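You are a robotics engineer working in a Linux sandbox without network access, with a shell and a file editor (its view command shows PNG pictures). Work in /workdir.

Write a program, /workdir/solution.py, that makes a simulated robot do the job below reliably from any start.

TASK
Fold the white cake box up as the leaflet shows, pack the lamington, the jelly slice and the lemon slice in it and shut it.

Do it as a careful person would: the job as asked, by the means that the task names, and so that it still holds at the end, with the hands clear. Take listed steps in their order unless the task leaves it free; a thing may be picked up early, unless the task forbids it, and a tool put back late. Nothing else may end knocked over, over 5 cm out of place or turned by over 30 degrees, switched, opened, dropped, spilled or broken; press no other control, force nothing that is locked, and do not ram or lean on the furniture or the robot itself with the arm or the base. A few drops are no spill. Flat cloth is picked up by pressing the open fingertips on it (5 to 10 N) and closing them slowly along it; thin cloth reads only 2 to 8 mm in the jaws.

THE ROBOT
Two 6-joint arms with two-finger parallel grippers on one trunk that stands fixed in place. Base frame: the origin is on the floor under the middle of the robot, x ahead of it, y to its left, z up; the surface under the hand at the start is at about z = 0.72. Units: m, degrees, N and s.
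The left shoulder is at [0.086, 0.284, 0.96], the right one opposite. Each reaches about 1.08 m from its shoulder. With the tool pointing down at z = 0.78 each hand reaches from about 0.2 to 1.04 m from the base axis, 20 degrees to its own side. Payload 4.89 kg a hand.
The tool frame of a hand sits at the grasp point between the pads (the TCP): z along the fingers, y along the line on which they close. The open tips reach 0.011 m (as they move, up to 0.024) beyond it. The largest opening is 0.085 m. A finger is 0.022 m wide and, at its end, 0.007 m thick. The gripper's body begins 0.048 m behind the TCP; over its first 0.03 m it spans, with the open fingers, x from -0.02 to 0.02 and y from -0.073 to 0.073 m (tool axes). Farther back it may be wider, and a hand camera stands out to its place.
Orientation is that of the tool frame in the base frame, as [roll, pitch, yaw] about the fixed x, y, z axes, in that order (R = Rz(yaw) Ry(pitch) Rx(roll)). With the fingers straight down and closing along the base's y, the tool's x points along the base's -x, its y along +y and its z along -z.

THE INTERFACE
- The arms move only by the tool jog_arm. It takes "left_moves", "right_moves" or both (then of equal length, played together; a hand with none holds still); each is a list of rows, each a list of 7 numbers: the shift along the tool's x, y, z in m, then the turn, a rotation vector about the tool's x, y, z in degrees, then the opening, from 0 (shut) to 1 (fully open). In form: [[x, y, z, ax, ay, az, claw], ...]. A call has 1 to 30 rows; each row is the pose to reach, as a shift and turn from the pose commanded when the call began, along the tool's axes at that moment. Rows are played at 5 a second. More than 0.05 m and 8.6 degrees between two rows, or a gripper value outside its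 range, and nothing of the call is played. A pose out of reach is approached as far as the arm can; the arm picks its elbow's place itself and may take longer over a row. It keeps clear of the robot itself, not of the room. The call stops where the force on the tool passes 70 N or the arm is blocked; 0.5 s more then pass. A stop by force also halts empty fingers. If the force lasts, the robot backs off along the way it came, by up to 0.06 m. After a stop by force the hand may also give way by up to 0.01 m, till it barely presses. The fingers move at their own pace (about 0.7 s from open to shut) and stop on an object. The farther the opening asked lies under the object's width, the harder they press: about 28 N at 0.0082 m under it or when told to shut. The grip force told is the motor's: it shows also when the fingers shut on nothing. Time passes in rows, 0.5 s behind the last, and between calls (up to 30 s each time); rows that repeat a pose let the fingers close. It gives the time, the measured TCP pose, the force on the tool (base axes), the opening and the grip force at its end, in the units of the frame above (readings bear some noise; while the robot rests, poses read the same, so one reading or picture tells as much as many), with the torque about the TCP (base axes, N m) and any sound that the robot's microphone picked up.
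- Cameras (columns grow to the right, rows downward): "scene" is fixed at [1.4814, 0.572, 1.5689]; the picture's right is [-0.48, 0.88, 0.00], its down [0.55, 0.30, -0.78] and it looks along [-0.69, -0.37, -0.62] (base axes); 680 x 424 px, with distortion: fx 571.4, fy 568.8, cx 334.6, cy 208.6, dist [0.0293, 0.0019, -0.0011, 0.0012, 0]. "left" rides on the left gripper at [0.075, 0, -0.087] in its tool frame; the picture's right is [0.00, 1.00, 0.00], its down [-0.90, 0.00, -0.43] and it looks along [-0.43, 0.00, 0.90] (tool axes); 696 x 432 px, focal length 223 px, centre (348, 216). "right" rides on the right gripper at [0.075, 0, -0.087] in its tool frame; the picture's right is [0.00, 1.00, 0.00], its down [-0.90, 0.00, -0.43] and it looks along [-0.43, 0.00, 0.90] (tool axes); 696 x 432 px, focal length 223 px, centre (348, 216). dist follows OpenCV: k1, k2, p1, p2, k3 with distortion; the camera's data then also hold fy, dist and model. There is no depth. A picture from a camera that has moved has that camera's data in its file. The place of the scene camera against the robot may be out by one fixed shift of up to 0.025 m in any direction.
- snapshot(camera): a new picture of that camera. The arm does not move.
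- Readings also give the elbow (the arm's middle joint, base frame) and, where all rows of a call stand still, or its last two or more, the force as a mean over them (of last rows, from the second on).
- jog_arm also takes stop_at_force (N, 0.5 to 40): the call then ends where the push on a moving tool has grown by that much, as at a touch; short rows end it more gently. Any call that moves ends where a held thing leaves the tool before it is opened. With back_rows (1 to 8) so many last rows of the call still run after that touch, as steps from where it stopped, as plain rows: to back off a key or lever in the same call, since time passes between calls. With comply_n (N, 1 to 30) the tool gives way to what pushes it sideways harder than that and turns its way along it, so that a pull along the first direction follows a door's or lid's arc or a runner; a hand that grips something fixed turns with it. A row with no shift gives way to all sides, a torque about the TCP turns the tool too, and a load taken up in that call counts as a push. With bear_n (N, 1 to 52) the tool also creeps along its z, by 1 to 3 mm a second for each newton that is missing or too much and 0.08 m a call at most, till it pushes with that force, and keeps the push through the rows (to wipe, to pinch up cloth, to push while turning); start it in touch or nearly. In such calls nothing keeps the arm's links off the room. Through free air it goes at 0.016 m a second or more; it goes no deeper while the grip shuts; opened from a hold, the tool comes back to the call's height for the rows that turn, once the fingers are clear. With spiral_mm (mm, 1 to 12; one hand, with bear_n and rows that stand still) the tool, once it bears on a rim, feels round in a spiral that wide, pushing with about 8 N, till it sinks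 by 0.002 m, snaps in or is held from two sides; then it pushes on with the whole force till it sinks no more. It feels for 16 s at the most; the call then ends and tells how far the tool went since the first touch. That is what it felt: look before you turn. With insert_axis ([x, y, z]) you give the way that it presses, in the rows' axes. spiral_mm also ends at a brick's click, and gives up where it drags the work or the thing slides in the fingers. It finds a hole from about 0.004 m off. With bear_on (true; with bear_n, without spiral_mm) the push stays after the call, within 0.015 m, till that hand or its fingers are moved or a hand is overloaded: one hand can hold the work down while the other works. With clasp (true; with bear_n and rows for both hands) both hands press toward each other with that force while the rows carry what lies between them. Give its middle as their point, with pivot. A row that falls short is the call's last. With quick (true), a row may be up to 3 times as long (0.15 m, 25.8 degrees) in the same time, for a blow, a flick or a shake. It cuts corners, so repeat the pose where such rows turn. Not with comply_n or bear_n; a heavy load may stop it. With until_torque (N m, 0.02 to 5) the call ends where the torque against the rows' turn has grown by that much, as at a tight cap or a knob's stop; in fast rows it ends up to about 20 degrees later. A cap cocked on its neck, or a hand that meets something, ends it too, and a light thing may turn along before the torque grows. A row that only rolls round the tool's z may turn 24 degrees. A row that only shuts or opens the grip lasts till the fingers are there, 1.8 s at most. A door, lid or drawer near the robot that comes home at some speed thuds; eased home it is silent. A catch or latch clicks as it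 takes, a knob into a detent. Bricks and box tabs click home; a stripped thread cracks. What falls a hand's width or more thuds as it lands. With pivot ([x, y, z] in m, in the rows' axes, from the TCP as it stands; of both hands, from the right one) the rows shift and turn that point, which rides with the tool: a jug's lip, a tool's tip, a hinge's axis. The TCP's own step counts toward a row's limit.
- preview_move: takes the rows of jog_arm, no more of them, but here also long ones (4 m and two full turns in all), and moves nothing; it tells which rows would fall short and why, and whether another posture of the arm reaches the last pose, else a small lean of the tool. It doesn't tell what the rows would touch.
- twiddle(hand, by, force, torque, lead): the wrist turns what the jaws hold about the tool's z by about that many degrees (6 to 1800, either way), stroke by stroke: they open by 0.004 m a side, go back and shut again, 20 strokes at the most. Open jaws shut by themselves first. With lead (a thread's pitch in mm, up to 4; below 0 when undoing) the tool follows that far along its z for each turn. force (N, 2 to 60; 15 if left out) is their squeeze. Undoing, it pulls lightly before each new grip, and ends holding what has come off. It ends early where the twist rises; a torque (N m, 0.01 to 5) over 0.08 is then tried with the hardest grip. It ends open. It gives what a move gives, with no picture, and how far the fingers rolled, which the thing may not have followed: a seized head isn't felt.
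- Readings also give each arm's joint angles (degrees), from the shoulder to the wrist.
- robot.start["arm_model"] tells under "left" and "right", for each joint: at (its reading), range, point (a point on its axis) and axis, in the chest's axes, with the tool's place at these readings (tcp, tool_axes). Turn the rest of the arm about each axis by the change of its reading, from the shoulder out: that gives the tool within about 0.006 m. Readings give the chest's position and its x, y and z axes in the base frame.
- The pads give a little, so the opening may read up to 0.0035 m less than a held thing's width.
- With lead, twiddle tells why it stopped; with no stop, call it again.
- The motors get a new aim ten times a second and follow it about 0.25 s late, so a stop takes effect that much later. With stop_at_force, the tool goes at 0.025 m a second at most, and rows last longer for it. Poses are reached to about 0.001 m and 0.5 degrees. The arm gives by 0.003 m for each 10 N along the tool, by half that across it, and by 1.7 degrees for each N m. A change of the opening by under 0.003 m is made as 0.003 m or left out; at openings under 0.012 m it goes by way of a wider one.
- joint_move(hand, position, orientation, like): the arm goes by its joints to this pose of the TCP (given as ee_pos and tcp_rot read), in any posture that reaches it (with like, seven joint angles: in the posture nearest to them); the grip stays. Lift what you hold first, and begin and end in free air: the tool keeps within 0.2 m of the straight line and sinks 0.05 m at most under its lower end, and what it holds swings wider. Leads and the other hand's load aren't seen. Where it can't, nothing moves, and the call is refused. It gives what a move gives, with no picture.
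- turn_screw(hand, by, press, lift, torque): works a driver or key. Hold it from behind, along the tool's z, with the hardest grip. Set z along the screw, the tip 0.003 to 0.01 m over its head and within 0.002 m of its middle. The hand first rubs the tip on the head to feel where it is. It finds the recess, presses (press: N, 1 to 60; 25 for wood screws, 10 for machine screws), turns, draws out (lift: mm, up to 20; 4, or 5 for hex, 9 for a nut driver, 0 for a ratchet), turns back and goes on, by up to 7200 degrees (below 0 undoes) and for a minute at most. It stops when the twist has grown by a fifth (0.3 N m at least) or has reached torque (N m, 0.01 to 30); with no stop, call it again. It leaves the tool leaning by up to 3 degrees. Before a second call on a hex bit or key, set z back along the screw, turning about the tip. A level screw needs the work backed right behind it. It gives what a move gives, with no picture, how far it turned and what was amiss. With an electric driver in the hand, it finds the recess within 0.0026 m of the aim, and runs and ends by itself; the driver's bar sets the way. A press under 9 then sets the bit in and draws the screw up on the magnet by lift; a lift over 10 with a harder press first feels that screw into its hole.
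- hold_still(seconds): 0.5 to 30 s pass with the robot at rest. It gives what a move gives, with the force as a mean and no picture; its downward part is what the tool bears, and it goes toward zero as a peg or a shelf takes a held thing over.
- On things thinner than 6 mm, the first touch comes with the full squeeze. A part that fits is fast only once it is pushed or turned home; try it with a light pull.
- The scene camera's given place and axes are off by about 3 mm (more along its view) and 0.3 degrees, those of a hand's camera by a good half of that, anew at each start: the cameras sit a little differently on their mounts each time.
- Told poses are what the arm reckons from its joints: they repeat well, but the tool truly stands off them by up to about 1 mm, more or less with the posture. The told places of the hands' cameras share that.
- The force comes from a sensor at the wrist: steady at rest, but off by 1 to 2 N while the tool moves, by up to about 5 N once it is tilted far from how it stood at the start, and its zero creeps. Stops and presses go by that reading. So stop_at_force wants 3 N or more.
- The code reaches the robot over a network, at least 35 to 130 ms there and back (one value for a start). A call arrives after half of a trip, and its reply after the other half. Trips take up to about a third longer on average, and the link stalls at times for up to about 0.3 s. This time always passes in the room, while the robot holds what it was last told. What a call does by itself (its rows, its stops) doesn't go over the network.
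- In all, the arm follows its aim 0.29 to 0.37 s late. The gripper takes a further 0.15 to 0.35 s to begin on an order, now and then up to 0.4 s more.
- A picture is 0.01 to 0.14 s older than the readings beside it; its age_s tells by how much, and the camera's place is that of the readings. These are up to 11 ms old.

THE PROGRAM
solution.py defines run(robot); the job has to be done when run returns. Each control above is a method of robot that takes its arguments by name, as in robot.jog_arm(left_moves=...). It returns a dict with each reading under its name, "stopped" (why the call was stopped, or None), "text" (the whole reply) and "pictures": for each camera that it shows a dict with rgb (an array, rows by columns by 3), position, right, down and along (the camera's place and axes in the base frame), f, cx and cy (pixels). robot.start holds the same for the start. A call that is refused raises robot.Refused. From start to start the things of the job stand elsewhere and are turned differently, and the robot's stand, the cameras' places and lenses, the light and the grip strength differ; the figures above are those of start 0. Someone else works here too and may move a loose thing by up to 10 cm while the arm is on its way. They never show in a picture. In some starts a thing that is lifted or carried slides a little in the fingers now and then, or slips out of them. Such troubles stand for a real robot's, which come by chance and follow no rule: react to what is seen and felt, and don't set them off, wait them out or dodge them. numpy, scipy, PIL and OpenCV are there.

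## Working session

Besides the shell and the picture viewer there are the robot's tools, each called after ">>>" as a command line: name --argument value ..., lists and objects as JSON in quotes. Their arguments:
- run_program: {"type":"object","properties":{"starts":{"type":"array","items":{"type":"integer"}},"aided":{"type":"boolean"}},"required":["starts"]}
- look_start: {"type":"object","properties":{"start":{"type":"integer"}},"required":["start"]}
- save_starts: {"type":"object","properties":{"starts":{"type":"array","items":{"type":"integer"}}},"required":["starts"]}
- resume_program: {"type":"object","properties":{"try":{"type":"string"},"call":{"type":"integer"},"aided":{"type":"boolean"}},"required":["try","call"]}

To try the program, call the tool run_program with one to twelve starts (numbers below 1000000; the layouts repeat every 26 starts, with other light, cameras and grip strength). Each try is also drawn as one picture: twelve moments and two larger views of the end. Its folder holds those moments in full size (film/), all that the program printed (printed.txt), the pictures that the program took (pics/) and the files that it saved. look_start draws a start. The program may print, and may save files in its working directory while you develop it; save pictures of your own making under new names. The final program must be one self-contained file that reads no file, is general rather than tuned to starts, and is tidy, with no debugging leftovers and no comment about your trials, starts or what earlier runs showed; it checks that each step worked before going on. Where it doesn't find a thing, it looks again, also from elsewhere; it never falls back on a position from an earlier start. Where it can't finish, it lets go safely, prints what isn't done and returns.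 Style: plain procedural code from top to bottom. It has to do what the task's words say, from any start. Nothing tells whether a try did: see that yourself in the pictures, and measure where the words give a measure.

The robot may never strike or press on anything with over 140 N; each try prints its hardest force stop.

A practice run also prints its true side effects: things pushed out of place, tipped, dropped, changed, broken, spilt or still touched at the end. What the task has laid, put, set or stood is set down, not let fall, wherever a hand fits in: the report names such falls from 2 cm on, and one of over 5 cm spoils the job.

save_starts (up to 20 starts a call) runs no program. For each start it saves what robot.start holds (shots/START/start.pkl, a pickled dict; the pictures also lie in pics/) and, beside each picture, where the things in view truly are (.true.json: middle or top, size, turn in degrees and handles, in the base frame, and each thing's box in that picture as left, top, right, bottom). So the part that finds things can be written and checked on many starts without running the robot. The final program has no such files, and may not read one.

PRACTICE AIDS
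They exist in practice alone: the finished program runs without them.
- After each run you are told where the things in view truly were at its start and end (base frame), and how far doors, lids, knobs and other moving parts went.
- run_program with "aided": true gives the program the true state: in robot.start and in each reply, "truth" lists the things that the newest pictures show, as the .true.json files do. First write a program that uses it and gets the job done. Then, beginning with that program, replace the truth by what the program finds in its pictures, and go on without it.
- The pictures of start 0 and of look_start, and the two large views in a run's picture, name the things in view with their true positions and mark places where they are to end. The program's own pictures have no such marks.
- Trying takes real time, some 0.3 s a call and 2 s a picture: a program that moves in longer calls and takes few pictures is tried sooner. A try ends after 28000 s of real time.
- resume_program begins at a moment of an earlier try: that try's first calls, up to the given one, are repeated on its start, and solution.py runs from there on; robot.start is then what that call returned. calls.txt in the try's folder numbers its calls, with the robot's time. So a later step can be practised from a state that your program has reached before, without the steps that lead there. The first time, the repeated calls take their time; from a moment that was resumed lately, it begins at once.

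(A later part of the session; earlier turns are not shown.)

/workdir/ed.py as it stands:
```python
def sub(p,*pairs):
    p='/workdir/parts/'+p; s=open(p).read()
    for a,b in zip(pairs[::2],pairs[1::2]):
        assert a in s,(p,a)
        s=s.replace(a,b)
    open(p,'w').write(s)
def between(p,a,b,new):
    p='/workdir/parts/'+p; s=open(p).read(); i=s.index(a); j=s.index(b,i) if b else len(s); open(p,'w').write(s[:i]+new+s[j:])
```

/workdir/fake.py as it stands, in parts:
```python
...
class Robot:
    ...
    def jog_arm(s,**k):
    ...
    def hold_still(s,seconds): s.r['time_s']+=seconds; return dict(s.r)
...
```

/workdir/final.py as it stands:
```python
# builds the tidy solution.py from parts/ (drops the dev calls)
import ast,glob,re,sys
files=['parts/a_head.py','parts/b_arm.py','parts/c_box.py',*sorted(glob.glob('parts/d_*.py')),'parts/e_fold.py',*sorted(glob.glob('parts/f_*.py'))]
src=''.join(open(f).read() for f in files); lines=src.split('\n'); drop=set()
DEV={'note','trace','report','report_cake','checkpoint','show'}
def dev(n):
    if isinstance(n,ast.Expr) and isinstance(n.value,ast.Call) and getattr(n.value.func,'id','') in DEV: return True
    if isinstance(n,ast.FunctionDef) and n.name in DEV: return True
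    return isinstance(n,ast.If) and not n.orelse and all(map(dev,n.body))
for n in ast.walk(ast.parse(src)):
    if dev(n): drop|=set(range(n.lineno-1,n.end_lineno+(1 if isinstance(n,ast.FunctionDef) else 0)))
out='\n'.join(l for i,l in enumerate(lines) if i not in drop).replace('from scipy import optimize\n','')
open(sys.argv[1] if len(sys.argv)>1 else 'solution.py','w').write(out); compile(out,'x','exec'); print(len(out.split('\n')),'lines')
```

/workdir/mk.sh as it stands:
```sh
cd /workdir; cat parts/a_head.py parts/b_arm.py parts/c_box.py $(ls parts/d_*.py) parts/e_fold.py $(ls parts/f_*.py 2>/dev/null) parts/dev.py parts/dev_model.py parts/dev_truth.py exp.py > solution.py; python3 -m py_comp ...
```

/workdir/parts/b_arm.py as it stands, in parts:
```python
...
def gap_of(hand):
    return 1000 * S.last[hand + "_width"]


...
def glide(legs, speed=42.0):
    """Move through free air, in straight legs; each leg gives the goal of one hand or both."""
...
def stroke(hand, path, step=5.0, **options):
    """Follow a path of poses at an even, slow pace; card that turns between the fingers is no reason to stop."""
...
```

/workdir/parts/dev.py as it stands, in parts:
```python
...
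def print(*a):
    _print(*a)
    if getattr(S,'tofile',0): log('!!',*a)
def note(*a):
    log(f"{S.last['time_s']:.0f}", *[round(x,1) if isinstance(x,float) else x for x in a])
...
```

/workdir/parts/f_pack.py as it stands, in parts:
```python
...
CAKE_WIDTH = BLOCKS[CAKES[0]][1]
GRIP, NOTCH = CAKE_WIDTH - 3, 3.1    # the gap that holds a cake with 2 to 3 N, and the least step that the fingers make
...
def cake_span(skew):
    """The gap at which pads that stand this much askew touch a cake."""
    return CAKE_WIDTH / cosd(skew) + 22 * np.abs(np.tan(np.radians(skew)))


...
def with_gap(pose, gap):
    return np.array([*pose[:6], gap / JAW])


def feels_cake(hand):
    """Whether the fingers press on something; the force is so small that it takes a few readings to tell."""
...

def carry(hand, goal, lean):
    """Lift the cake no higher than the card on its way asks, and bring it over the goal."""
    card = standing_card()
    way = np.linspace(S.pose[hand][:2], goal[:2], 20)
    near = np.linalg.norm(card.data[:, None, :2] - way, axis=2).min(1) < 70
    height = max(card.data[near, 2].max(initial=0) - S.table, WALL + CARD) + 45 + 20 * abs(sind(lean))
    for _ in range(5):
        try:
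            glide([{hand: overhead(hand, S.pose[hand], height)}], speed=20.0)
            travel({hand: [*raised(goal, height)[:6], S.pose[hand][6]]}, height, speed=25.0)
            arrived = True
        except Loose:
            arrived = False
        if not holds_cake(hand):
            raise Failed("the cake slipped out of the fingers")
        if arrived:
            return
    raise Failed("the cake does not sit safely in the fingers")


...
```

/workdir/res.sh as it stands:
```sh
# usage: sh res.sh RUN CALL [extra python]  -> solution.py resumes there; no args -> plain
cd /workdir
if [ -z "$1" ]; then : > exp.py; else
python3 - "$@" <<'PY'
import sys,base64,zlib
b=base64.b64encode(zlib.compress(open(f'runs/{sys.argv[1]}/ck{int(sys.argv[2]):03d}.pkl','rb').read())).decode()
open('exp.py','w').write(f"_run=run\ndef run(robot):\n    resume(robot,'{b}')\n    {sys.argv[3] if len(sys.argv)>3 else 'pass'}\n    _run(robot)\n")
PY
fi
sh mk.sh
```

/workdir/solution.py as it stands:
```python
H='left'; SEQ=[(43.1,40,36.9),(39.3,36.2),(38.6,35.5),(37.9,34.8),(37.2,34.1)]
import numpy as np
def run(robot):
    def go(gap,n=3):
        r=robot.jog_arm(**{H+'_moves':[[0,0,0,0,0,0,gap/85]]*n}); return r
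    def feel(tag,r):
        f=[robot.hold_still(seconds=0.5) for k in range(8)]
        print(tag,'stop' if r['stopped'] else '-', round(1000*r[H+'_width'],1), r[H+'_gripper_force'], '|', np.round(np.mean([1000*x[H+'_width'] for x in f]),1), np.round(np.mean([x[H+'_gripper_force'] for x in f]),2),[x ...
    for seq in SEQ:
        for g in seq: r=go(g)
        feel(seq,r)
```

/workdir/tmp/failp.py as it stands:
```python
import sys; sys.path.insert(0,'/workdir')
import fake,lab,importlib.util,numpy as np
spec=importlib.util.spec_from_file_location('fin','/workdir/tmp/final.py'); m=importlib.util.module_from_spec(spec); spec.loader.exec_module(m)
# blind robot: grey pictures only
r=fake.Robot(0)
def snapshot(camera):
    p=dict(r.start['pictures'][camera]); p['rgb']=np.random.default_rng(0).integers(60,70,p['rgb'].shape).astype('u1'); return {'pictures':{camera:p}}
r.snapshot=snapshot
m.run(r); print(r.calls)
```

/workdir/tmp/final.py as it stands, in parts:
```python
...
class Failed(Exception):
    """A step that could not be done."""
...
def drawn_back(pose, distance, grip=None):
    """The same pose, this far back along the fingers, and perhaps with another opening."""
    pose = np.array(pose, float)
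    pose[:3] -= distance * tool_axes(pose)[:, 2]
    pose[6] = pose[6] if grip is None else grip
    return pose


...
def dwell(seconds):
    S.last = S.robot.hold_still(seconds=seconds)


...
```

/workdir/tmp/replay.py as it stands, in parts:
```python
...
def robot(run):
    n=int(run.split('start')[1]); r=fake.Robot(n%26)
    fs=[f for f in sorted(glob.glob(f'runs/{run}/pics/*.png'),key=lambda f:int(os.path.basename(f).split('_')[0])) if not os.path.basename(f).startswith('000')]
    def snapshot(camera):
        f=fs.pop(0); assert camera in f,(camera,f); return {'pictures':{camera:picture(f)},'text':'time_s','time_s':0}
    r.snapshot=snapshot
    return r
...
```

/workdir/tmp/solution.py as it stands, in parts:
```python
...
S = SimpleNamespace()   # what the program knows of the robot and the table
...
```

View /workdir/tmp/m.png

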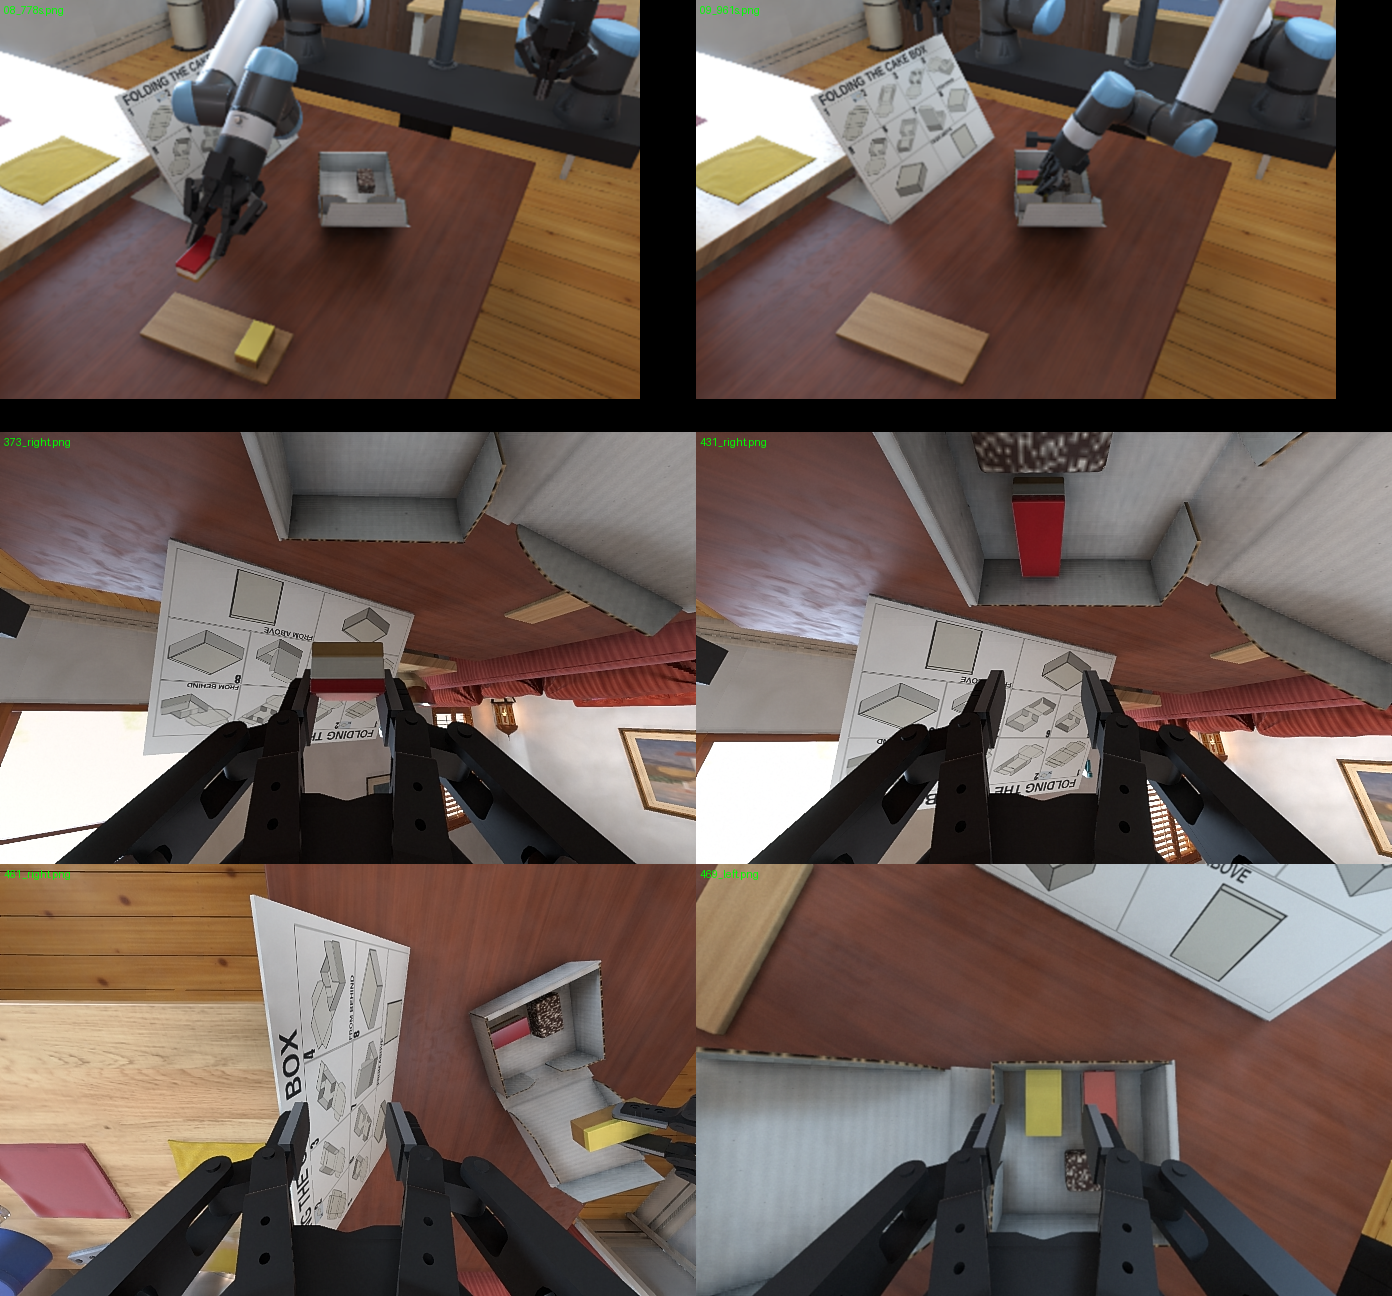

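```bash
cd /workdir && cat parts/dev_truth.py parts/dev_model.py; cat parts/f_zmain.py; sed -n '/^def see_cake/,$p' parts/d_view.py
```

```text
class Spy:
    """dev: keeps the truth of every reply"""
    def __init__(s,r): s.r=r; s.start=r.start; s.Refused=r.Refused
    def __getattr__(s,k):
        f=getattr(s.r,k)
        def g(**a): S.calls+=1; return f(**a)
        return g
    def snapshot(s,camera):
        S.calls+=1
        r=s.r.snapshot(camera=camera); trace(r); p=dict(r['pictures'][camera]); p['rgb']=cv2.imencode('.png',p['rgb'])[1]
        S.kept=getattr(S,'kept',0)+1
        pickle.dump(dict(tag='look',time=S.last['time_s'],pics={camera:p},truth={camera:r.get('truth',[])},T=dict(S.T),state=state()),open(f'keep{S.kept:03d}.pkl','wb'))
        return r
def state(): return pickle.loads(pickle.dumps({k:v for k,v in vars(S).items() if k not in('robot','last','T','fresh','obstacles')}))
def ab(k): return ''.join(w[0] for w in k.split()).upper() if ' ' in k else k
def report(views,panel,reach,share,count):
    s=f"  see#{S.kept} {''.join(v.camera[0] for v in views)} {panel or ''} {'SEARCH' if reach else ''} {share:.2f}/{count}"
    if 'box' in S.T:
        b=truth_box(); d=to_box([b[0],b[1],0]); s+=f" err({d[0]:.1f},{d[1]:.1f},{wrap(b[2]-S.box[2]):.1f}){'' if 'box' in S.fresh else '?'} "
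        s+=' '.join(f"{ab(k)}={S.folds.get(k,0):.0f}/{v['now']:.0f}" for k,v in sorted(S.T.items()) if 'now' in v and k in S.fresh and (k==panel or abs(v['now']-S.folds.get(k,0))>3))
    note(s)
def report_cake(views,name,place,base,score):
    s=f"  see#{S.kept} {name} {place} base {base} score {score:.2f}"
    if name in S.T: t=S.T[name]; s+=f" err {np.r_[1000*np.array(t['centre'][:2])-place[:2],(t['yaw']-place[2]+90)%180-90]} z {t['foot_top_z']} tilt {t['tilt']}{'' if name in S.fresh else '?'}"
    note(s)
_begin=begin
def begin(robot):
    S.tofile=not getattr(S,"nock",0); S.calls=0; S.T={}; S.fresh=set(); _begin(Spy(robot)); trace(robot.start)
_truth_folds=truth_folds
def truth_folds(): return _truth_folds() if 'box' in S.T else ''
def checkpoint(name):
    note('CHECKPOINT',name,S.calls)
    if not getattr(S,'nock',0): pickle.dump((state(),S.T,{k:v for k,v in S.last.items() if k not in('pictures','truth')}),open(f'ck{S.calls:03d}.pkl','wb'))
def resume(robot,blob):
    import base64,zlib
    st,T,last=pickle.loads(zlib.decompress(base64.b64decode(blob))); vars(S).update(st); S.T=T; S.fresh=set(); S.tofile=1; S.last=last; S.robot=Spy(robot); note_obstacles()
    global begin,survey,calibrate_close
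    begin=lambda r:None; survey=lambda:None; calibrate_close=lambda v:True
DEV_START={'arm_model': {'left': {'at': [-10.88, 9.58, 0.0, 105.31, 114.91, 90.0, -10.9], 'range': [[-170.0, 170.0], [-95.0, 112.0], [0.0, 0.0], [2.0, 164.0], [-66.0, 273.0], [-170.0, 170.0], [-175.0, 175.0]], 'point': [[0.06, 0.42, 0.0], [0.0861, 0.2845, 0.0], [0.0861, 0.2845, 0.0], [0.1308, 0.4265, 0.4191], [0.48, 0.4936, 0.2541], [0.504, 0.3689, 0.2541], [0.6022, 0.3878, 0.1541]], 'axis': [[0.0, 0.0, -1.0], [-0.1888, 0.982, 0.0], [0.0, 0.0, 0.0], [-0.1888, 0.982, 0.0], [0.1888, -0.982, 0.0], [0.982, 0.1888, 0.0004], [-0.0004, 0.0, 1.0]], 'slides': [0.0, 0.0, 0.0, 0.0, 0.0, 0.0, 0.0], 'tcp': [0.6023, 0.3878, 0.0121], 'tool_axes': [[-1.0, 0.0003, -0.0004], [0.0003, 1.0, 0.0], [0.0004, 0.0, -1.0]]}, 'right': {'at': [15.73, 9.86, 0.0, 101.51, 111.43, 90.0, 15.73], 'range': [[-170.0, 170.0], [-95.0, 112.0], [0.0, 0.0], [2.0, 164.0], [-66.0, 273.0], [-170.0, 170.0], [-175.0, 175.0]], 'point': [[0.06, -0.42, 0.0], [0.0226, -0.2872, 0.0], [0.0226, -0.2872, 0.0], [0.1282, -0.3935, 0.4187], [0.4795, -0.2946, 0.2759], [0.4451, -0.1723, 0.2759], [0.5415, -0.1452, 0.176]], 'axis': [[0.0, 0.0, 1.0], [-0.2711, 0.9625, 0.0], [0.0, 0.0, 0.0], [-0.2711, 0.9625, 0.0], [0.2711, -0.9625, 0.0], [-0.9625, -0.2711, -0.001], [0.001, 0.0002, -1.0]], 'slides': [0.0, 0.0, 0.0, 0.0, 0.0, 0.0, 0.0], 'tcp': [0.5416, -0.1452, 0.034], 'tool_axes': [[-1.0, 0.0001, -0.001], [0.0001, 1.0, 0.0002], [0.001, 0.0002, -1.0]]}}, 'chest axes': [[1.0, -0.0002, 0.0], [0.0002, 1.0, 0.0], [0.0, 0.0, 1.0]], 'chest position': [0.0, -0.0001, 0.9601]}


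# ---------------------------------------------------------------- the leaflet's steps

def two_handed(job, work, after, need, outcomes=None):
    """A step: its planner and its worker, how the creases should and may stand after it, and the fold that is good enough."""
    outcomes = outcomes or [{next(iter(after)): fold} for fold in range(-8, 125, 4)]
    return SimpleNamespace(plan=lambda name, enough=np.inf: choose_hands(job(name), enough), work=work, after=after,
                           outcomes=outcomes, need=need)


STEPS = {
    **{f"{side} side": two_handed(flat_job, fold_flat_panel, {f"{side} side": 84, f"{side} front ear": -9, f"{side} back ear": -9}, 78)
       for side in SIDE.values()},
    **{name: two_handed(ear_job, fold_ear, {name: 88}, 78 if "front" in name else 85) for name in EARS},
    "front wall": two_handed(roll_job, roll_front_wall, TRAY, 85, [TRAY, *UNROLLED]),
    **{name: two_handed(flat_job, fold_flat_panel, {name: 92}, 87) for name in ("left wing", "right wing")},
    "flap": two_handed(flat_job, fold_flat_panel, {"flap": 66}, 55),
    "back wall": two_handed(raising_job, raise_back_wall, {"back wall": 36}, 22),
    "cakes": SimpleNamespace(plan=packing_plan, work=pack_cake, after={}),
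    "lid": two_handed(shutting_job, shut_lid, SHUT, 89, [SHUT, *AJAR]),
}


def is_done(name):
    return len(S.packed) == len(CAKES) if name == "cakes" else S.folds.get(name, 0) >= STEPS[name].need


def clear_hands():
    """Open the fingers a little, lift both hands off whatever they touch and park them."""
    let_go()
    S.carrier = None
    for hand in HANDS:
        S.pose[hand] = measured_pose(hand)
        gap = gap_of(hand)
        if S.pose[hand][2] < S.table + S.over and 1.5 < gap < 45:
            stroke(hand, [with_gap(S.pose[hand], max(gap + 10, 26))] * 4)
    above = {hand: overhead(hand, S.pose[hand], S.over) for hand in HANDS}
    room = mutual_clearance(*arms_along(S.pose, [above]))
    if room.min() >= min(room[0], 0):
        glide([above], speed=15.0)
    travel({hand: parked(hand) for hand in HANDS})


def recover(trouble, panel):
    """After a mishap, clear the hands and see how the box stands; tell whether that could be done."""
    for _ in range(3):
        print(trouble)
        try:
            clear_hands()
            find_box(panel)
            return True
        except Failed as more:
            trouble = more
    return False


def begin(robot):
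    S.robot, S.last, S.table = robot, robot.start, 720.0
    S.mounts = {camera: np.zeros(6) for camera in CAMERAS}
    S.casts = {camera: np.zeros(2) for camera in CAMERAS}
    S.offsets = {camera: np.zeros(3) for camera in CAMERAS}
    S.obstacles, S.folds, S.packed, S.missed = {}, {}, {}, {}
    S.corners = np.array([[0, -1000], [1500, 1000]])
    S.holding = S.carrier = None
    read_arm_model(robot.start)
    S.pose = {hand: np.array([0, 0, 0, 0, 0, 0, 1.0]) for hand in HANDS}
    S.pose = {hand: measured_pose(hand) for hand in HANDS}
    set_folds({})


def do_steps():
    """Do the steps in their order, each again till it is seen to have worked."""
    for name, step in STEPS.items():
        for _ in range(9 if name == "cakes" else 4):
            if is_done(name):
                break
            checkpoint(name)
            try:
                step.work(name)
            except Failed as trouble:
                if not recover(f"{name}: {trouble}", name if name in PANELS else None):
                    raise
        if not is_done(name):
            raise Failed(f"{name} did not come right")


def run(robot):
    begin(robot)
    try:
        if not (calibrate_close(survey()) or calibrate_close([])):
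            raise Failed("the blank could not be made out from close by")
        do_steps()
        print("The box is folded, packed and shut.")
    except Failed as trouble:
        print(f"Stopped: {trouble}. Not done: {', '.join(name for name in STEPS if not is_done(name))}.")
    try:
        clear_hands()
    except Failed as trouble:
        print(f"The hands are not clear: {trouble}.")
def see_cake(name, cameras, reach=130, plain=0.7):
    return place_block(name, look(cameras), reach, plain)


def find_cake(name):
    """Look for a cake all over the table: from near its last place, then from over the board and the box."""
    for place in (S.blocks[name][0], S.blocks["board"][0], S.box):
        for turn in (0, 90, -90):
            for hand in go_round(to_base((0, 0, 0), place), nearer_first(place), (turn,)):
                views = look([hand, "scene"])
                if place_block(name, views, 20, 0.8) or place_block(name, views, 1000, 0.8):
                    return True
    return False


def find_cakes():
    """See anew where the board and the cakes that are still to be packed lie."""
    board = S.blocks["board"][0]
    views = [view for hand in go_round(to_base((0, 0, 0), board), nearer_first(board)[:1], (90, -90)) for view in look([hand])]
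    travel({hand: parked(hand) for hand in HANDS})
    views += look(["scene"])
    place_block("board", views, 150, 0.6)
    for name in CAKES:
        if not (name in S.packed or place_block(name, views, 200) or find_cake(name)):
            raise Failed(f"the {name} was not found")
```

```bash
cd /workdir && cat parts/f_lid.py parts/f_room.py; sed -n '1,/^def see_cake/p' parts/d_view.py
```

```text
# ---------------------------------------------------------------- the lid

def flap_grip(wall, lid, flap, yaw, gap=0.0, depth=18.0):
    """The pose that has the flap between the pads at these folds, with their ends this far from its crease."""
    point = on_panel("flap", (NOSE_X - depth, 0), {"back wall": wall, "lid": lid, "flap": flap})
    taut = np.array([-cosd(wall), 0, sind(wall)])
    return pose_at(point + taut, yaw, (wall + lid + flap - 90, 0, 0), gap / JAW)


def raising_paths(yaw):
    """The ways of the fingers onto the flap, up with it, and back to let it go."""
    flap = S.folds["flap"]
    onto = [flap_grip(0, 0, flap, yaw, 28, 60), flap_grip(0, 0, flap, yaw, 28)]
    up = [flap_grip(wall, lid, flap - unbent, yaw) for wall, lid, unbent in
          ((0, 0, 0), (8, 2, 0), (18, 2, 0), (28, 2, 0), (38, 2, 0), (48, 2, 0), (58, 2, 4), (68, 2, 8), (79, 2, 13), (90, 3, 18))]
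    return onto, up, [flap_grip(48, 2, flap, yaw, 40), flap_grip(48, 2, flap, yaw, 40, 60)]


def raising_job(name):
    ways = [(0, yaw, sum(raising_paths(yaw), [])) for yaw in (90, -90)]
    return ways, presses([(0, 30, 0), (0, 30, 30), (0, 30, -30), (1, 10, 0)]), standing_card({name: 45}, {name: 90, "lid": 8})


def raise_back_wall(name):
    """Take the flap and draw the lid and the back wall upright, so that the wall's crease is made."""
    hand, yaw = set_up(name, 25)
    onto, up, off = raising_paths(yaw)
    glide([{hand: onto[0]}])
    stroke(hand, onto[1:], step=10.0)
    stroke(hand, up[:1] * 4)
    if not 1.5 < gap_of(hand) < 7:
        raise Failed("the flap was not between the pads")
    stroke(hand, up[1:], step=12.0)
    note("  raise", force(hand), S.last[hand + "_width"] * 1000, truth_folds())
    dwell(4)
    stroke(hand, up[-2:4:-1], step=15.0)
    stroke(hand, off[:1] * 3)
    stroke(hand, off[1:], step=12.0)
    finish(name, STEPS[name].after)


# How the creases stand once the lid is shut, and how they may stand if it is not.
SHUT = {"lid": 93, "back wall": 88, "flap": 86, "left back ear": 90, "right back ear": 90}
AJAR = [dict(zip(SHUT, (lid, 88, 84, 90, 90))) for lid in range(72, 90, 4)]
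AJAR += [dict(zip(SHUT, (lid, wall, 68))) for lid in range(0, 72, 6) for wall in range(33, 72, 6)]


def on_lid(wall, lid, back=0.0):
    """The lid's outer face, this far back from its nose, as distance out from the back crease and height."""
    x, _, z = on_panel("lid", (NOSE_X + back, 0), {"back wall": wall, "lid": lid}, 0)
    return np.array([-HALF_X - x, z])


def shutting_paths(skew, along):
    """The ways of the fingers that push the lid over, tuck its flap in, and bring it down."""
    pad = pad_poses("back wall", skew, along)
    rest, bent = S.folds["back wall"], min(S.folds.get("lid", 0), 57)
    over = [pad(*on_lid(rest, bent) + [30, -14], 80, 10)]
    over += [pad(*on_lid(wall, bent + more) - [2.5, 14] if wall + bent <= 90 else on_lid(wall, bent + more, 30), 80, 10)
             for wall, more in zip(np.linspace(rest, 90, 7), (0, 1, 2, 2, 3, 4, 5))]
    over += [pad(*on_lid(90, lid, 30), 80, lean)
             for lid, lean in ((6, 10), (15, 8), (25, 8), (35, 8), (46, 10), (57, 12)) if lid > bent + 5]
    tuck = [pad(*on_lid(90, 58, 30), 52, 12)]
    for lid, flap in ((60, 72), (63, 86), (66, 100), (70, 110), (73, 114), (77.5, 110)):
        rear = on_lid(90, lid, 30)
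        x, _, z = on_panel("flap", (NOSE_X - 22, 0), {"back wall": 90, "lid": lid, "flap": flap}, 0)
        span = rear - [-HALF_X - x, z]
        tuck.append(pad(*rear, np.linalg.norm(span), -bearing(span)))
    down = [pad(*on_lid(90, lid, 29), gap, lean) for lid, gap, lean in
            ((78.5, 38, -22), (80, 46, -12), (83, 56, -2), (88, 66, 4), (91, 66, 6))]
    return over, tuck, down


def shutting_job(name):
    """The lid is worked near its middle, while the other hand presses on the front wall's top near a corner."""
    ways = [(0.3 * abs(along), (skew, along), sum(shutting_paths(skew, along), []))
            for along in (0, 12, -12, 24, -24) for skew in (90, -90)]
    rows = np.array([(0.1 * lean, HALF_X + 6.5, sy * 62, WALL + CARD + 7 * sind(lean), yaw, ahead, sy * lean, 0)
                     for sy in SIDE for yaw in (0, 180) for lean in (30, 37, 44) for ahead in (0, 8)])
    poses = pose_at(rows[:, 1:4], rows[:, 4], rows[:, 5:])
    card = standing_card(*({"back wall": 90, "lid": lid} for lid in range(0, 70, 10)), only=("lid", "flap", "left wing", "right wing"))
    return ways, (rows[:, 0], np.stack([poses, poses + [0, 0, 30, 0, 0, 0, 0]], 1)), card


def shut_lid(name):
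    """Bring the lid over with its wings inside the sides, tuck the flap in behind the front wall and press it home."""
    hand, style = set_up(name, 30)
    over, tuck, down = shutting_paths(*style)
    glide([{hand: over[0]}])
    stroke(hand, over[1:], step=10.0)
    note("  over", force(hand), truth_folds())
    stroke(hand, tuck[:1] * 2)
    stroke(hand, tuck[1:])
    note("  tuck", force(hand), truth_folds())
    stroke(hand, down)
    dwell(4)
    note("  down", force(hand), truth_folds())
    stroke(hand, [raised(down[-1], 150)], step=10.0)
    finish(name, SHUT)


# ---------------------------------------------------------------- making room

def grabs():
    """Poses that take the box along: a pinch on a standing side or, while there is none, a press on its floor."""
    poses = []
    for lean, side, skew in itertools.product((0, 20, -20, 35, -35, 45, -45), SIDE.values(), (90, -90)):
        name = f"{side} side"
        _, crease, outward, _ = PANELS[name]
        if S.folds.get(name, 0) > 65:
            point = on_panel(name, crease + (WALL - 15) * heading(outward)[:2], S.folds)
            poses.append(pose_at(point, outward + skew, lean * heading(outward + 90) + (90 - S.folds[name]) * heading(outward)))
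    if poses:
        return np.array(poses), True
    costs, poses = presses([(0, -40, 0)])
    return poses[costs.argsort(), 0], False


def way_room(places):
    """At each place of the box, its room from the things about, the robot and the table's edge."""
    points = placed(np.vstack([on_panel(name, PANEL_GRIDS[name][::9], S.folds) for name in PANELS]), places)
    floor = placed(on_panel("floor", PANELS["floor"][3], {}), places)
    room = [tree.query(points, distance_upper_bound=80)[0].min(1) - 20 for tree in S.obstacles.values()]
    return np.min(room + [on_table(points).min(1) + 120, on_table(floor).min(1) + 10, points[..., 0].min(1) - 200], 0)


def plan_move(goal):
    """The hand and the pose with which the box can be slid straight to this place, or None."""
    places = np.linspace(S.box, goal, int(apart(S.box, goal) / 25) + 2)
    room = way_room(places)
    poses, pinch = grabs()
    if room.min() < min(room[0] - 1, 0) or not pinch and goal[2] != S.box[2]:
        return None
    best = (3, None)
    for hand in HANDS:
        aside = arm_spheres(other(hand), parked(other(hand)))
        for pose in poses:
            path = [shifted(pose, S.box, place) for place in places]
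            arm = arm_spheres(hand, [raised(path[0], 120), *path, raised(path[-1], 120)])
            room = min(path_clearance(arm).min(), mutual_clearance(arm, aside).min(), 20,
                       clearance(arm, standing_card(), FINGER_SPHERES)[:2].min() + 10)
            if room > best[0]:
                best = (room, (hand, pose, pinch))
            if room == 20:
                break
    return best[1]


def steps_with_room(name, place):
    """How many steps in a row, from this one on, the hands would have room for with the box at this place."""
    box, folds, count = S.box, dict(S.folds), 0
    S.box = place
    for later in list(STEPS)[list(STEPS).index(name):]:
        choice = STEPS[later].plan(later, 8)
        if choice is None or choice.score < 8:
            break
        set_folds(STEPS[later].after)
        count += 1
    S.box, S.folds = box, {}
    set_folds(folds)
    return count


def better_place(name):
    """The place to slide the box to so that most steps have room, with the way to do it; None if there is none."""
    places = place_grid((640, 0, S.box[2]), (240, 360, 120), (30, 40, 15))
    places = places[way_room(places) > 0]
    cost = np.linalg.norm(places[:, :2] - (540, 0), axis=1) + 0.25 * apart(S.box, places)
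    best, left, effort = (0, None), len(STEPS) - list(STEPS).index(name), 0
    for place in places[cost.argsort()]:
        if best[0] == left or effort > (150 if best[0] else 700):
            break
        if way_room(np.linspace(S.box, place, 8)).min() < min(way_room(S.box[None])[0] - 1, 0):
            continue
        count = steps_with_room(name, place)
        effort += count + 1
        move = plan_move(place) if count > best[0] else None
        if move:
            best = (count, (place, *move))
    note("better place", name, S.box, best[0], "of", left, effort, best[1] and best[1][:2])
    return best[1]


def slide_box(goal, hand, pose, pinch):
    """Slide the box over the table to the goal, unless it turns out to have been moved already."""
    planned = S.box
    travel({hand: with_gap(raised(pose, 115), 26 * pinch), other(hand): parked(other(hand))})
    if not see_box([hand]):
        find_box()
        return
    if apart(planned, S.box) > 10:
        return
    pose = shifted(pose, planned, S.box)
    stroke(hand, [with_gap(raised(pose, 115), 26 * pinch)])
    touched = stroke(hand, [with_gap(pose, 26) if pinch else pose + [0, 0, 5, 0, 0, 0, 0]], stop_at_force=6)
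    pose[2] -= 0 if pinch else 4
    if not touched:
        stroke(hand, [pose] * 4, step=2.0)
    if touched or pinch and not 1.5 < gap_of(hand) < 6:
        raise Failed("the box could not be taken along")
    start, S.box = S.box, goal
    stroke(hand, [shifted(pose, start, place) for place in np.linspace(start, goal, 12)], step=12.0)
    stroke(hand, [with_gap(S.pose[hand], 26 * pinch)] * 3)
    glide([{hand: raised(S.pose[hand], S.over)}])
    if not (pinch and see_box([hand])):
        find_box()


def make_room(name):
    """Plan a step, after sliding the box to where the hands have room for it if they have none here."""
    for _ in range(4):
        choice = STEPS[name].plan(name, 5)
        move = None if choice and choice.score >= 5 else better_place(name)
        if move is None:
            break
        slide_box(*move)
    choice = STEPS[name].plan(name)
    if choice is None:
        raise Failed("the hands have no room")
    return choice


# ---------------------------------------------------------------- looking

# Poses (x, y, yaw, lean_x) of the left hand high over the table, which the right one mirrors; a second round if need be.
SURVEYS = ([(450, 260, 180, 0), (620, 260, 90, 0), (620, 260, 270, 0), (760, 230, 180, -15)],
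           [(450, 200, 90, 0), (560, 380, 225, 0), (700, 170, 135, -10), (760, 330, 90, -15)])
# A hand's camera in the frame of its tool.
CAMERA_AT = np.array([75.0, 0, -87])
CAMERA_AXES = np.array([[0, 1, 0], [-0.9, 0, -0.43], [-0.43, 0, 0.9]])


def leaflet_mask(view):
    """The pixels that the leaflet covers; it is as white as the box."""
    mask = np.zeros(view.free.shape, np.uint8)
    pixels = project(view, S.obstacles["leaflet"].data) if S.obstacles else np.zeros((0, 2))
    pixels = pixels[np.abs(pixels).max(1, initial=0) < 3000].astype(np.int32)
    return (cv2.fillConvexPoly(mask, cv2.convexHull(pixels), 1) if len(pixels) else mask) > 0


def look(cameras):
    """New views from these cameras."""
    views = [make_view(camera, S.robot.snapshot(camera=camera)["pictures"][camera]) for camera in cameras]
    for view in views:
        view.free &= ~leaflet_mask(view)
        view.white *= view.free
    return views


def viewpoint(hand, target, yaw):
    """A pose with this yaw from which the hand sees the target from close by, with the other hand parked; or None."""
    toward = heading(bearing(S.arm[hand].base - target))
    aside = arm_spheres(other(hand), parked(other(hand)))
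    for lean, back in itertools.product((0, 12, 24, 36, 48), (0, 60)):
        pose = np.array([0, 0, 0, yaw, *(lean * toward[:2]), 0.0])
        pose[:3] = target + back * toward - tool_axes(pose) @ [35, 0, 160]
        arm = arm_spheres(hand, raised(pose, S.over))
        if min(room_clearance(arm)[0], mutual_clearance(arm, aside)[0]) > 20:
            return raised(pose, S.over)
    return None


def go_round(target, hands, turns):
    """Bring these hands in turn to places round the target, and name the hand each time that it is there."""
    for hand in hands:
        for turn in turns:
            pose = viewpoint(hand, target, 180 + turn)
            if pose is not None:
                travel({hand: pose, other(hand): parked(other(hand))})
                yield hand


def nearer_first(point):
    return HANDS if point[1] > 0 else HANDS[::-1]


def survey():
    """Find the blank, the table's edges, the leaflet, the board and the cakes; give the views that showed them."""
    glide([{hand: raised([*S.pose[hand][:6], 0], 340) for hand in HANDS}])
    for poses in SURVEYS * 2:
        views = []
        for x, y, yaw, lean in poses:
            glide([{hand: [x, side * y, S.table + 340, side * yaw, lean, 0, 0] for hand, side in zip(HANDS, (1, -1))}])
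            views += look(HANDS)
        glide([{hand: parked(hand) for hand in HANDS}])
        views += look(["scene"])
        S.box = search_blank(views)
        share, count = share_found(calibrate(views))
        if share < 0.7 or count < 200:
            continue
        learn_casts(views)
        S.corners = find_table(views)
        S.leaflet, edges = search_leaflet(views)
        board, plain = search_block("board", views, 0, (750, 0), 450)
        cakes = {name: search_block(name, views, BOARD_TOP, board, 220) for name in CAKES}
        note("survey", share, count, edges, plain, [round(score, 2) for _, score in cakes.values()], S.box, S.leaflet, S.corners.T.tolist())
        if edges > 100 and plain > 0.6:
            S.blocks = {"board": (board, 0), **{name: (place, BOARD_TOP) for name, (place, _) in cakes.items()}}
            note_obstacles()
            if all(score > 0.7 or find_cake(name) for name, (_, score) in cakes.items()):
                return views
    raise Failed("the blank, the leaflet and the cakes were not all found")


def calibrate_close(views):
    """Learn how the hand cameras sit from these views of the blank and close ones, leaving out those from before it was moved."""
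    for hand in go_round(to_base((-40, 0, 0)), HANDS, (-90, 0, 90)):
        before, view = S.box, look([hand])
        if not place_box(view):
            continue
        views = (views if apart(before, S.box) < 8 else []) + view
    if {view.camera for view in views} < set(HANDS) or len(views) < 4:
        return False
    travel({hand: parked(hand) for hand in HANDS})
    return share_found(calibrate(views + look(["scene"])))[0] > 0.75


def place_panel(views, panel):
    """Find how a panel has come to stand; tell whether the views show that plainly, the more so if it is a surprise."""
    step = STEPS[panel]
    scores = np.array([support(views, outcome) + 2.5 * (step.need <= outcome[panel] < step.after[panel] + 13)
                       for outcome in step.outcomes])
    best = step.outcomes[scores.argmax()]
    lead = scores.max() - max(score for score, rival in zip(scores, step.outcomes) if abs(rival[panel] - best[panel]) > 13)
    S.folds.update(best)
    share, count = share_found(fit_box(views, (6, 4, 4)), swinging(panel))
    note(f"    own {share:.2f}/{count} lead {lead:.1f} = {S.folds[panel]:.0f}")
    return lead > 5.5 and share > 0.65 and count >= 6


def place_box(views, panel=None):
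    """Update the box's place and folds from these views, if they show it plainly, and this panel of it."""
    box, folds = S.box, dict(S.folds)
    for reach in (0, 130):
        if reach:
            place, _ = best_place(box_probes(views, 10), place_grid(box, (reach, reach, 32), (8, 8, 4)))
            S.box, _ = best_place(box_probes(views, 4), place_grid(place, (10, 10, 4), (2, 2, 1)))
        found, plain = fit_box(views, (10, 6, 4)), True
        if panel:
            plain, found = place_panel(views, panel), fit_box(views, (4,))
        share, count = share_found(found)
        report(views, panel, reach, share, count)
        if share > 0.68 and count >= 40 and plain:
            set_folds({})
            return True
        S.box, S.folds = box, dict(folds)
        if share > 0.9:
            break
    return False


def see_box(cameras):
    """Update the box's place from these cameras, together or singly; tell whether it is known well enough to go on.

    Where they miss the box a second time at a place at which other views have shown it since, the fault lies with them.
    """
    views, missed = look(cameras), S.missed.pop(tuple(cameras), None)
    if place_box(views) or len(views) > 1 and any(place_box([view]) for view in views):
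        return True
    if missed is not None and apart(missed, S.box) < 5:
        return True
    S.missed[tuple(cameras)] = S.box
    return False


def viewpoints(panel):
    """Hands and poses from which the box would show best, and whether this panel has sprung back; unlike each other."""
    own = swinging(panel)
    shapes = [box_edges(S.box, {**S.folds, panel: S.folds.get(panel, 0) + more}) for more in (5, 0, -10)]
    middle, found = on_panel(panel, PANELS[panel][3], S.folds).mean(0) * [1, 1, 0], []
    for hand, yaw, x, y in itertools.product(HANDS, (0, 90, 180, 270), (-110, 0, 110), (-110, 0, 110)):
        pose = viewpoint(hand, to_base(middle + [x, y, 0]), S.box[2] + yaw)
        if pose is None:
            continue
        axes = tool_axes(pose)
        view = SimpleNamespace(camera=hand, position=pose[:3] + axes @ CAMERA_AT, axes=CAMERA_AXES @ axes.T, dist=[0],
                               focal=np.full(2, 223.0), centre=np.array([330, 200]), free=np.ones((200, 660), bool))
        free, seen = ~leaflet_mask(view), []
        for edges in shapes:
            points, _, shows = edges(view, True)
            pixels = project(view, points)
            seen.append((pixels, shows & (sample(free, pixels[None])[0] > 0.99)))
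        (_, beyond), (pixels, shows), (sprung, would_show) = seen
        telling = (beyond & shows & own).sum() + (cKDTree(pixels[shows]).query(sprung[would_show & own])[0] > 5).sum()
        way = np.linalg.norm((unwound(hand, pose)[0] - S.pose[hand])[:4] * [1, 1, 1, 4])
        found.append(SimpleNamespace(hand=hand, pose=pose, position=view.position, telling=telling,
                                     ease=min(shows.sum() / 250, 0.5) - way / 5000))
    while found:
        ample = 1 + 0.8 * max(entry.telling for entry in found)
        best = max(found, key=lambda entry: min(entry.telling / ample, 1) + entry.ease)
        found = [entry for entry in found if np.linalg.norm(entry.position - best.position) > 80]
        yield best.hand, best.pose


def find_box(panel=None):
    """See the box, and this panel of it, from one place after another."""
    views = []
    for hand, pose in itertools.islice(viewpoints(panel or "floor"), 6):
        travel({hand: pose, other(hand): parked(other(hand))})
        views = views[-1:] + look([hand])
        if place_box(views, panel) or place_box(views[-1:] + look(["scene"]), panel):
            return
    raise Failed(f"the box's {panel or 'place'} could not be made out")


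def base_at(place):
    """The height of what a cake at this place stands on."""
    if np.abs(to_box([*place[:2], 0])[:2]).max() < HALF_Y - 10:
        return CARD
    on_board = np.all(np.abs(to_box([*place[:2], 0], S.blocks["board"][0])[:2]) < np.divide(BLOCKS["board"][:2], 2))
    return BOARD_TOP if on_board else 0


def place_block(name, views, reach, plain=0.7):
    """Update the place of a cake or the board from these views, if they show it plainly."""
    old, base = S.blocks[name]
    place, score = search_block(name, views, base, old, reach)
    if name in CAKES and base_at(place) != base:
        base = base_at(place)
        place, score = search_block(name, views, base, place, 20)
    report_cake(views, name, place, base, score)
    if score > plain:
        S.blocks[name] = np.array([*place[:2], old[2] + (place[2] - old[2] + 90) % 180 - 90]), base
        note_obstacles()
    return score > plain


def see_cake(name, cameras, reach=130, plain=0.7):
```

```bash
cd /workdir && cat > tmp/gx.py <<'E'
import numpy as np
def run(robot):
    def go(gap,n=3):
        r=robot.jog_arm(**{H+'_moves':[[0,0,0,0,0,0,gap/85]]*n}); print(f"  {gap}->{1000*r[H+'_width']:.1f}/{r[H+'_gripper_force']}{'!' if r['stopped'] else ''}",end=''); return r
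    for seq in SEQ:
        for g in seq: r=go(g)
        f=[robot.hold_still(seconds=0.5) for k in range(6)]
        print(' |', np.round(np.mean([1000*x[H+'_width'] for x in f]),1), np.round(np.mean([x[H+'_gripper_force'] for x in f]),2))
E
(echo "H='left'; SEQ=[(43.1,40,36.9)]+[(39.3,36.2)]*4+[(38.6,35.5)]*4+[(38.1,35)]*4+[(41.2,38.1,35)]*3+[(45,35.5)]*2"; cat tmp/gx.py) > solution.py
```

```text
(no output)
```

>>> resume_program --try "052_start124" --call 315

```text
start 124: the program ran to its end; ended at 934 s after 148 calls; force stops 0; side effects: jelly slice is still touched; picture: runs/055_start124/film.png
truly, at the start (base frame, m): white cake box middle [0.582, 0.028, 0.721], turned 23.0 degrees; lamington middle [0.963, 0.08, 0.743], turned 133.0 degrees; white cake box inside top [0.581, 0.03, 0.723], turned 23.0 degrees; jelly slice middle [0.905, 0.032, 0.742], turned 126.0 degrees; lemon slice middle [0.847, -0.016, 0.742], turned 131.0 degrees; white cake box left front ear middle [0.527, -0.118, 0.721], turned to -0.0 degrees (shut 90.0, open 0.0); white cake box inner wall middle [0.65, -0.13, 0.721], turned to -0.0 degrees (shut 90.0, open 0.0); white cake box wall top middle [0.639, -0.103, 0.721], turned to -0.0 degrees (shut 90.0, open 0.0); cake box leaflet middle [0.769, -0.249, 0.853], turned -164.0 degrees; white cake box front wall middle [0.627, -0.076, 0.721], turned to -0.0 degrees (shut 90.0, open 0.0); white cake box right lid wing middle [0.582, 0.273, 0.721], turned to 0.0 degrees (shut 90.0, open 0.0); white cake box right back ear middle [0.636, 0.174, 0.721], turned to 0.0 degrees (shut 90.0, open 0.0); white cake box left side middle [0.482, -0.015, 0.721], turned to -0.0 degrees (shut 90.0, open 0.0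); white cake box lid middle [0.494, 0.231, 0.721], turned to 0.0 degrees (shut 90.0, open 0.0); white cake box back wall middle [0.537, 0.132, 0.721], turned to -0.0 degrees (shut 90.0, open 0.0); white cake box lid flap middle [0.453, 0.326, 0.721], turned to 0.0 degrees (shut 90.0, open 0.0)
truly, at the end (base frame, m): white cake box middle [0.551, 0.037, 0.721], turned -23.0 degrees; lamington middle [0.562, 0.001, 0.736], turned 157.0 degrees; white cake box inside top [0.551, 0.038, 0.723], turned -23.0 degrees; jelly slice middle [0.904, 0.031, 0.742], turned 127.0 degrees; lemon slice middle [0.847, -0.016, 0.742], turned 131.0 degrees; small serving board middle [0.905, 0.032, 0.725], turned 129.0 degrees; white cake box right lid wing middle [0.695, 0.18, 0.818], turned to 92.7 degrees (shut 90.0, open 0.0); white cake box right back ear middle [0.632, 0.092, 0.749], turned to 91.5 degrees (shut 90.0, open 0.0); white cake box right side middle [0.626, 0.005, 0.748], turned to 88.7 degrees (shut 90.0, open 0.0); cake box leaflet middle [0.769, -0.249, 0.853], turned -164.0 degrees; white cake box back wall middle [0.593, 0.136, 0.737], turned to 35.5 degrees (shut 90.0, open 0.0); white cake box lid middle [0.628, 0.218, 0.799], turned to -0.8 degrees (shut 90.0, open 0.0); white cake box lid flap middle [0.653, 0.275, 0.867], turned to 66.8 degrees (shut 90.0, open 0.0); white cake box left back ear middle [0.534, 0.133, 0.749], turned to 92.8 degrees (shut 90.0, open 0.0); white cake box wall top middle [0.518, -0.04, 0.775], turned to 80.4 degrees (shut 90.0, open 0.0); white cake box front wall middle [0.517, -0.043, 0.748], turned to 89.5 degrees (shut 90.0, open 0.0)
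truly, parts that move: white cake box left front ear turns from 90 (shut) to 0 (open) degrees: -0 at the start, -0 to -0 on the way, -0 at the end; white cake box inner wall turns from 90 (shut) to 0 (open) degrees: -0 at the start, -0 to 98.7 on the way, 98.7 at the end; white cake box wall top turns from 90 (shut) to 0 (open) degrees: -0 at the start, -0 to 80.4 on the way, 80.4 at the end; white cake box front wall turns from 90 (shut) to 0 (open) degrees: -0 at the start, -0 to 89.5 on the way, 89.5 at the end; white cake box right lid wing turns from 90 (shut) to 0 (open) degrees: 0 at the start, 0 to 92.7 on the way, 92.7 at the end; white cake box right back ear turns from 90 (shut) to 0 (open) degrees: 0 at the start, 0 to 91.5 on the way, 91.5 at the end; white cake box left side turns from 90 (shut) to 0 (open) degrees: -0 at the start, -0 to -0 on the way, -0 at the end; white cake box lid turns from 90 (shut) to 0 (open) degrees: 0 at the start, -0.8 to 0 on the way, -0.8 at the end
  43.1->43.6/0.1  40->40.4/0.0  36.9->36.9/1.1 | 37.0 0.75
  39.3->40.0/0.1  36.2->36.4/1.1 | 36.4 1.02
  39.3->39.2/0.2  36.2->36.4/0.7 | 36.7 1.02
  39.3->39.6/0.1  36.2->35.2/2.5 | 35.2 1.78
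  39.3->39.2/0.2  36.2->36.4/0.7 | 36.5 0.88
  38.6->39.6/0.0  35.5->36.0/1.4 | 36.0 1.2
  38.6->38.8/0.1  35.5->35.2/1.7 | 35.2 1.37
  38.6->38.4/0.1  35.5->35.6/1.3 | 35.6 1.22
  38.6->38.8/0.1  35.5->35.2/1.9 | 35.2 1.87
  38.1->38.0/0.1  35->34.8/2.2 | 34.8 2.32
  38.1->38.8/0.0  35->35.2/2.1 | 35.2 1.62
  38.1->38.0/0.0  35->35.2/0.0! | 35.5 0.67
  38.1->38.4/0.0  35->35.6/0.7 | 35.6 0.68
  41.2->41.6/0.0  38.1->38.4/0.0  35->35.6/0.0 | 35.6 0.4
  41.2->41.6/0.0  38.1->37.6/0.1  35->34.8/1.1 | 35.1 0.88
  41.2->40.8/0.2  38.1->38.0/0.1  35->35.2/0.7 | 35.2 0.88
  45->45.2/0.1  35.5->35.6/0.4 | 35.6 1.03
  45->45.6/0.0  35.5->35.6/0.9 | 35.6 0.7
```

```bash
cd /workdir && cat ed.py && python3 - <<'E'
from ed import *
f='f_pack'
import inspect
print(inspect.signature(sub),inspect.signature(between))
E
grep -n "GRIP\b\|NOTCH\|holds_cake\|feels_cake" parts/*.py fake.py tmp/inject.py tmp/failp.py
```

```text
def sub(p,*pairs):
    p='/workdir/parts/'+p; s=open(p).read()
    for a,b in zip(pairs[::2],pairs[1::2]):
        assert a in s,(p,a)
        s=s.replace(a,b)
    open(p,'w').write(s)
def between(p,a,b,new):
    p='/workdir/parts/'+p; s=open(p).read(); i=s.index(a); j=s.index(b,i) if b else len(s); open(p,'w').write(s[:i]+new+s[j:])
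(p, *pairs) (p, a, b, new)
parts/f_pack.py:6:GRIP, NOTCH = CAKE_WIDTH - 3, 3.1    # the gap that holds a cake with 2 to 3 N, and the least step that the fingers make
parts/f_pack.py:81:def feels_cake(hand):
parts/f_pack.py:91:def holds_cake(hand):
parts/f_pack.py:93:    if feels_cake(hand):
parts/f_pack.py:95:    stroke(hand, [with_gap(S.pose[hand], GRIP - NOTCH)] * 3)
parts/f_pack.py:96:    return feels_cake(hand)
parts/f_pack.py:104:    for gap in np.arange(GRIP, cake_span(skew) + 4, NOTCH)[::-1]:
parts/f_pack.py:106:    if not holds_cake(hand):
parts/f_pack.py:125:        if not holds_cake(hand):
parts/f_pack.py:183:        if holds_cake(hand):
```

```bash
cd /workdir && python3 - <<'E'
from ed import *
sub('f_pack.py',"GRIP, NOTCH = CAKE_WIDTH - 3, 3.1    # the gap that holds a cake with 2 to 3 N, and the least step that the fingers make\n",
"""NOTCH = 3.1         # the least step that the fingers make
GRIPS = CAKE_WIDTH - np.array([1.1, 1.9, 2.7, 3.5])     # gaps to try in turn; a deeper bite dents a cake
""")
between('f_pack.py',"def feels_cake(hand):","def carry(",'''def grip_force(hand):
    """The force with which the fingers press; on a cake it is so small that it takes a few readings to tell."""
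    forces = []
    for _ in range(5):
        dwell(0.5)
        forces.append(S.last[hand + "_gripper_force"])
    note("  grip", gap_of(hand), forces)
    return np.mean(forces)


def holds_cake(hand):
    return grip_force(hand) > 0.3


def take_cake(hand, name, pick, skew):
    """Come down astride a cake and close on it, each time from a notch wider and a little tighter, till it is held."""
    glide([{hand: drawn_back(pick, 55)}], speed=20.0)
    if stroke(hand, [pick], step=4.0, stop_at_force=4):
        raise Failed(f"the fingers met something at the {name}")
    for gap in np.arange(GRIPS[0] + 2 * NOTCH, cake_span(skew) + 4, NOTCH)[::-1]:
        stroke(hand, [with_gap(pick, gap)] * 3)
    for gap in GRIPS:
        stroke(hand, [with_gap(pick, gap + NOTCH)] * 3)
        stroke(hand, [with_gap(pick, gap)] * 3)
        felt = grip_force(hand)
        if felt > 1.2:
            break
    if felt < 0.4:
        raise Failed(f"the {name} was not between the fingers")
    S.carrier = hand
    del S.obstacles[name]


''')
E
sh res.sh
```

```text
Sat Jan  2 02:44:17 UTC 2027
```

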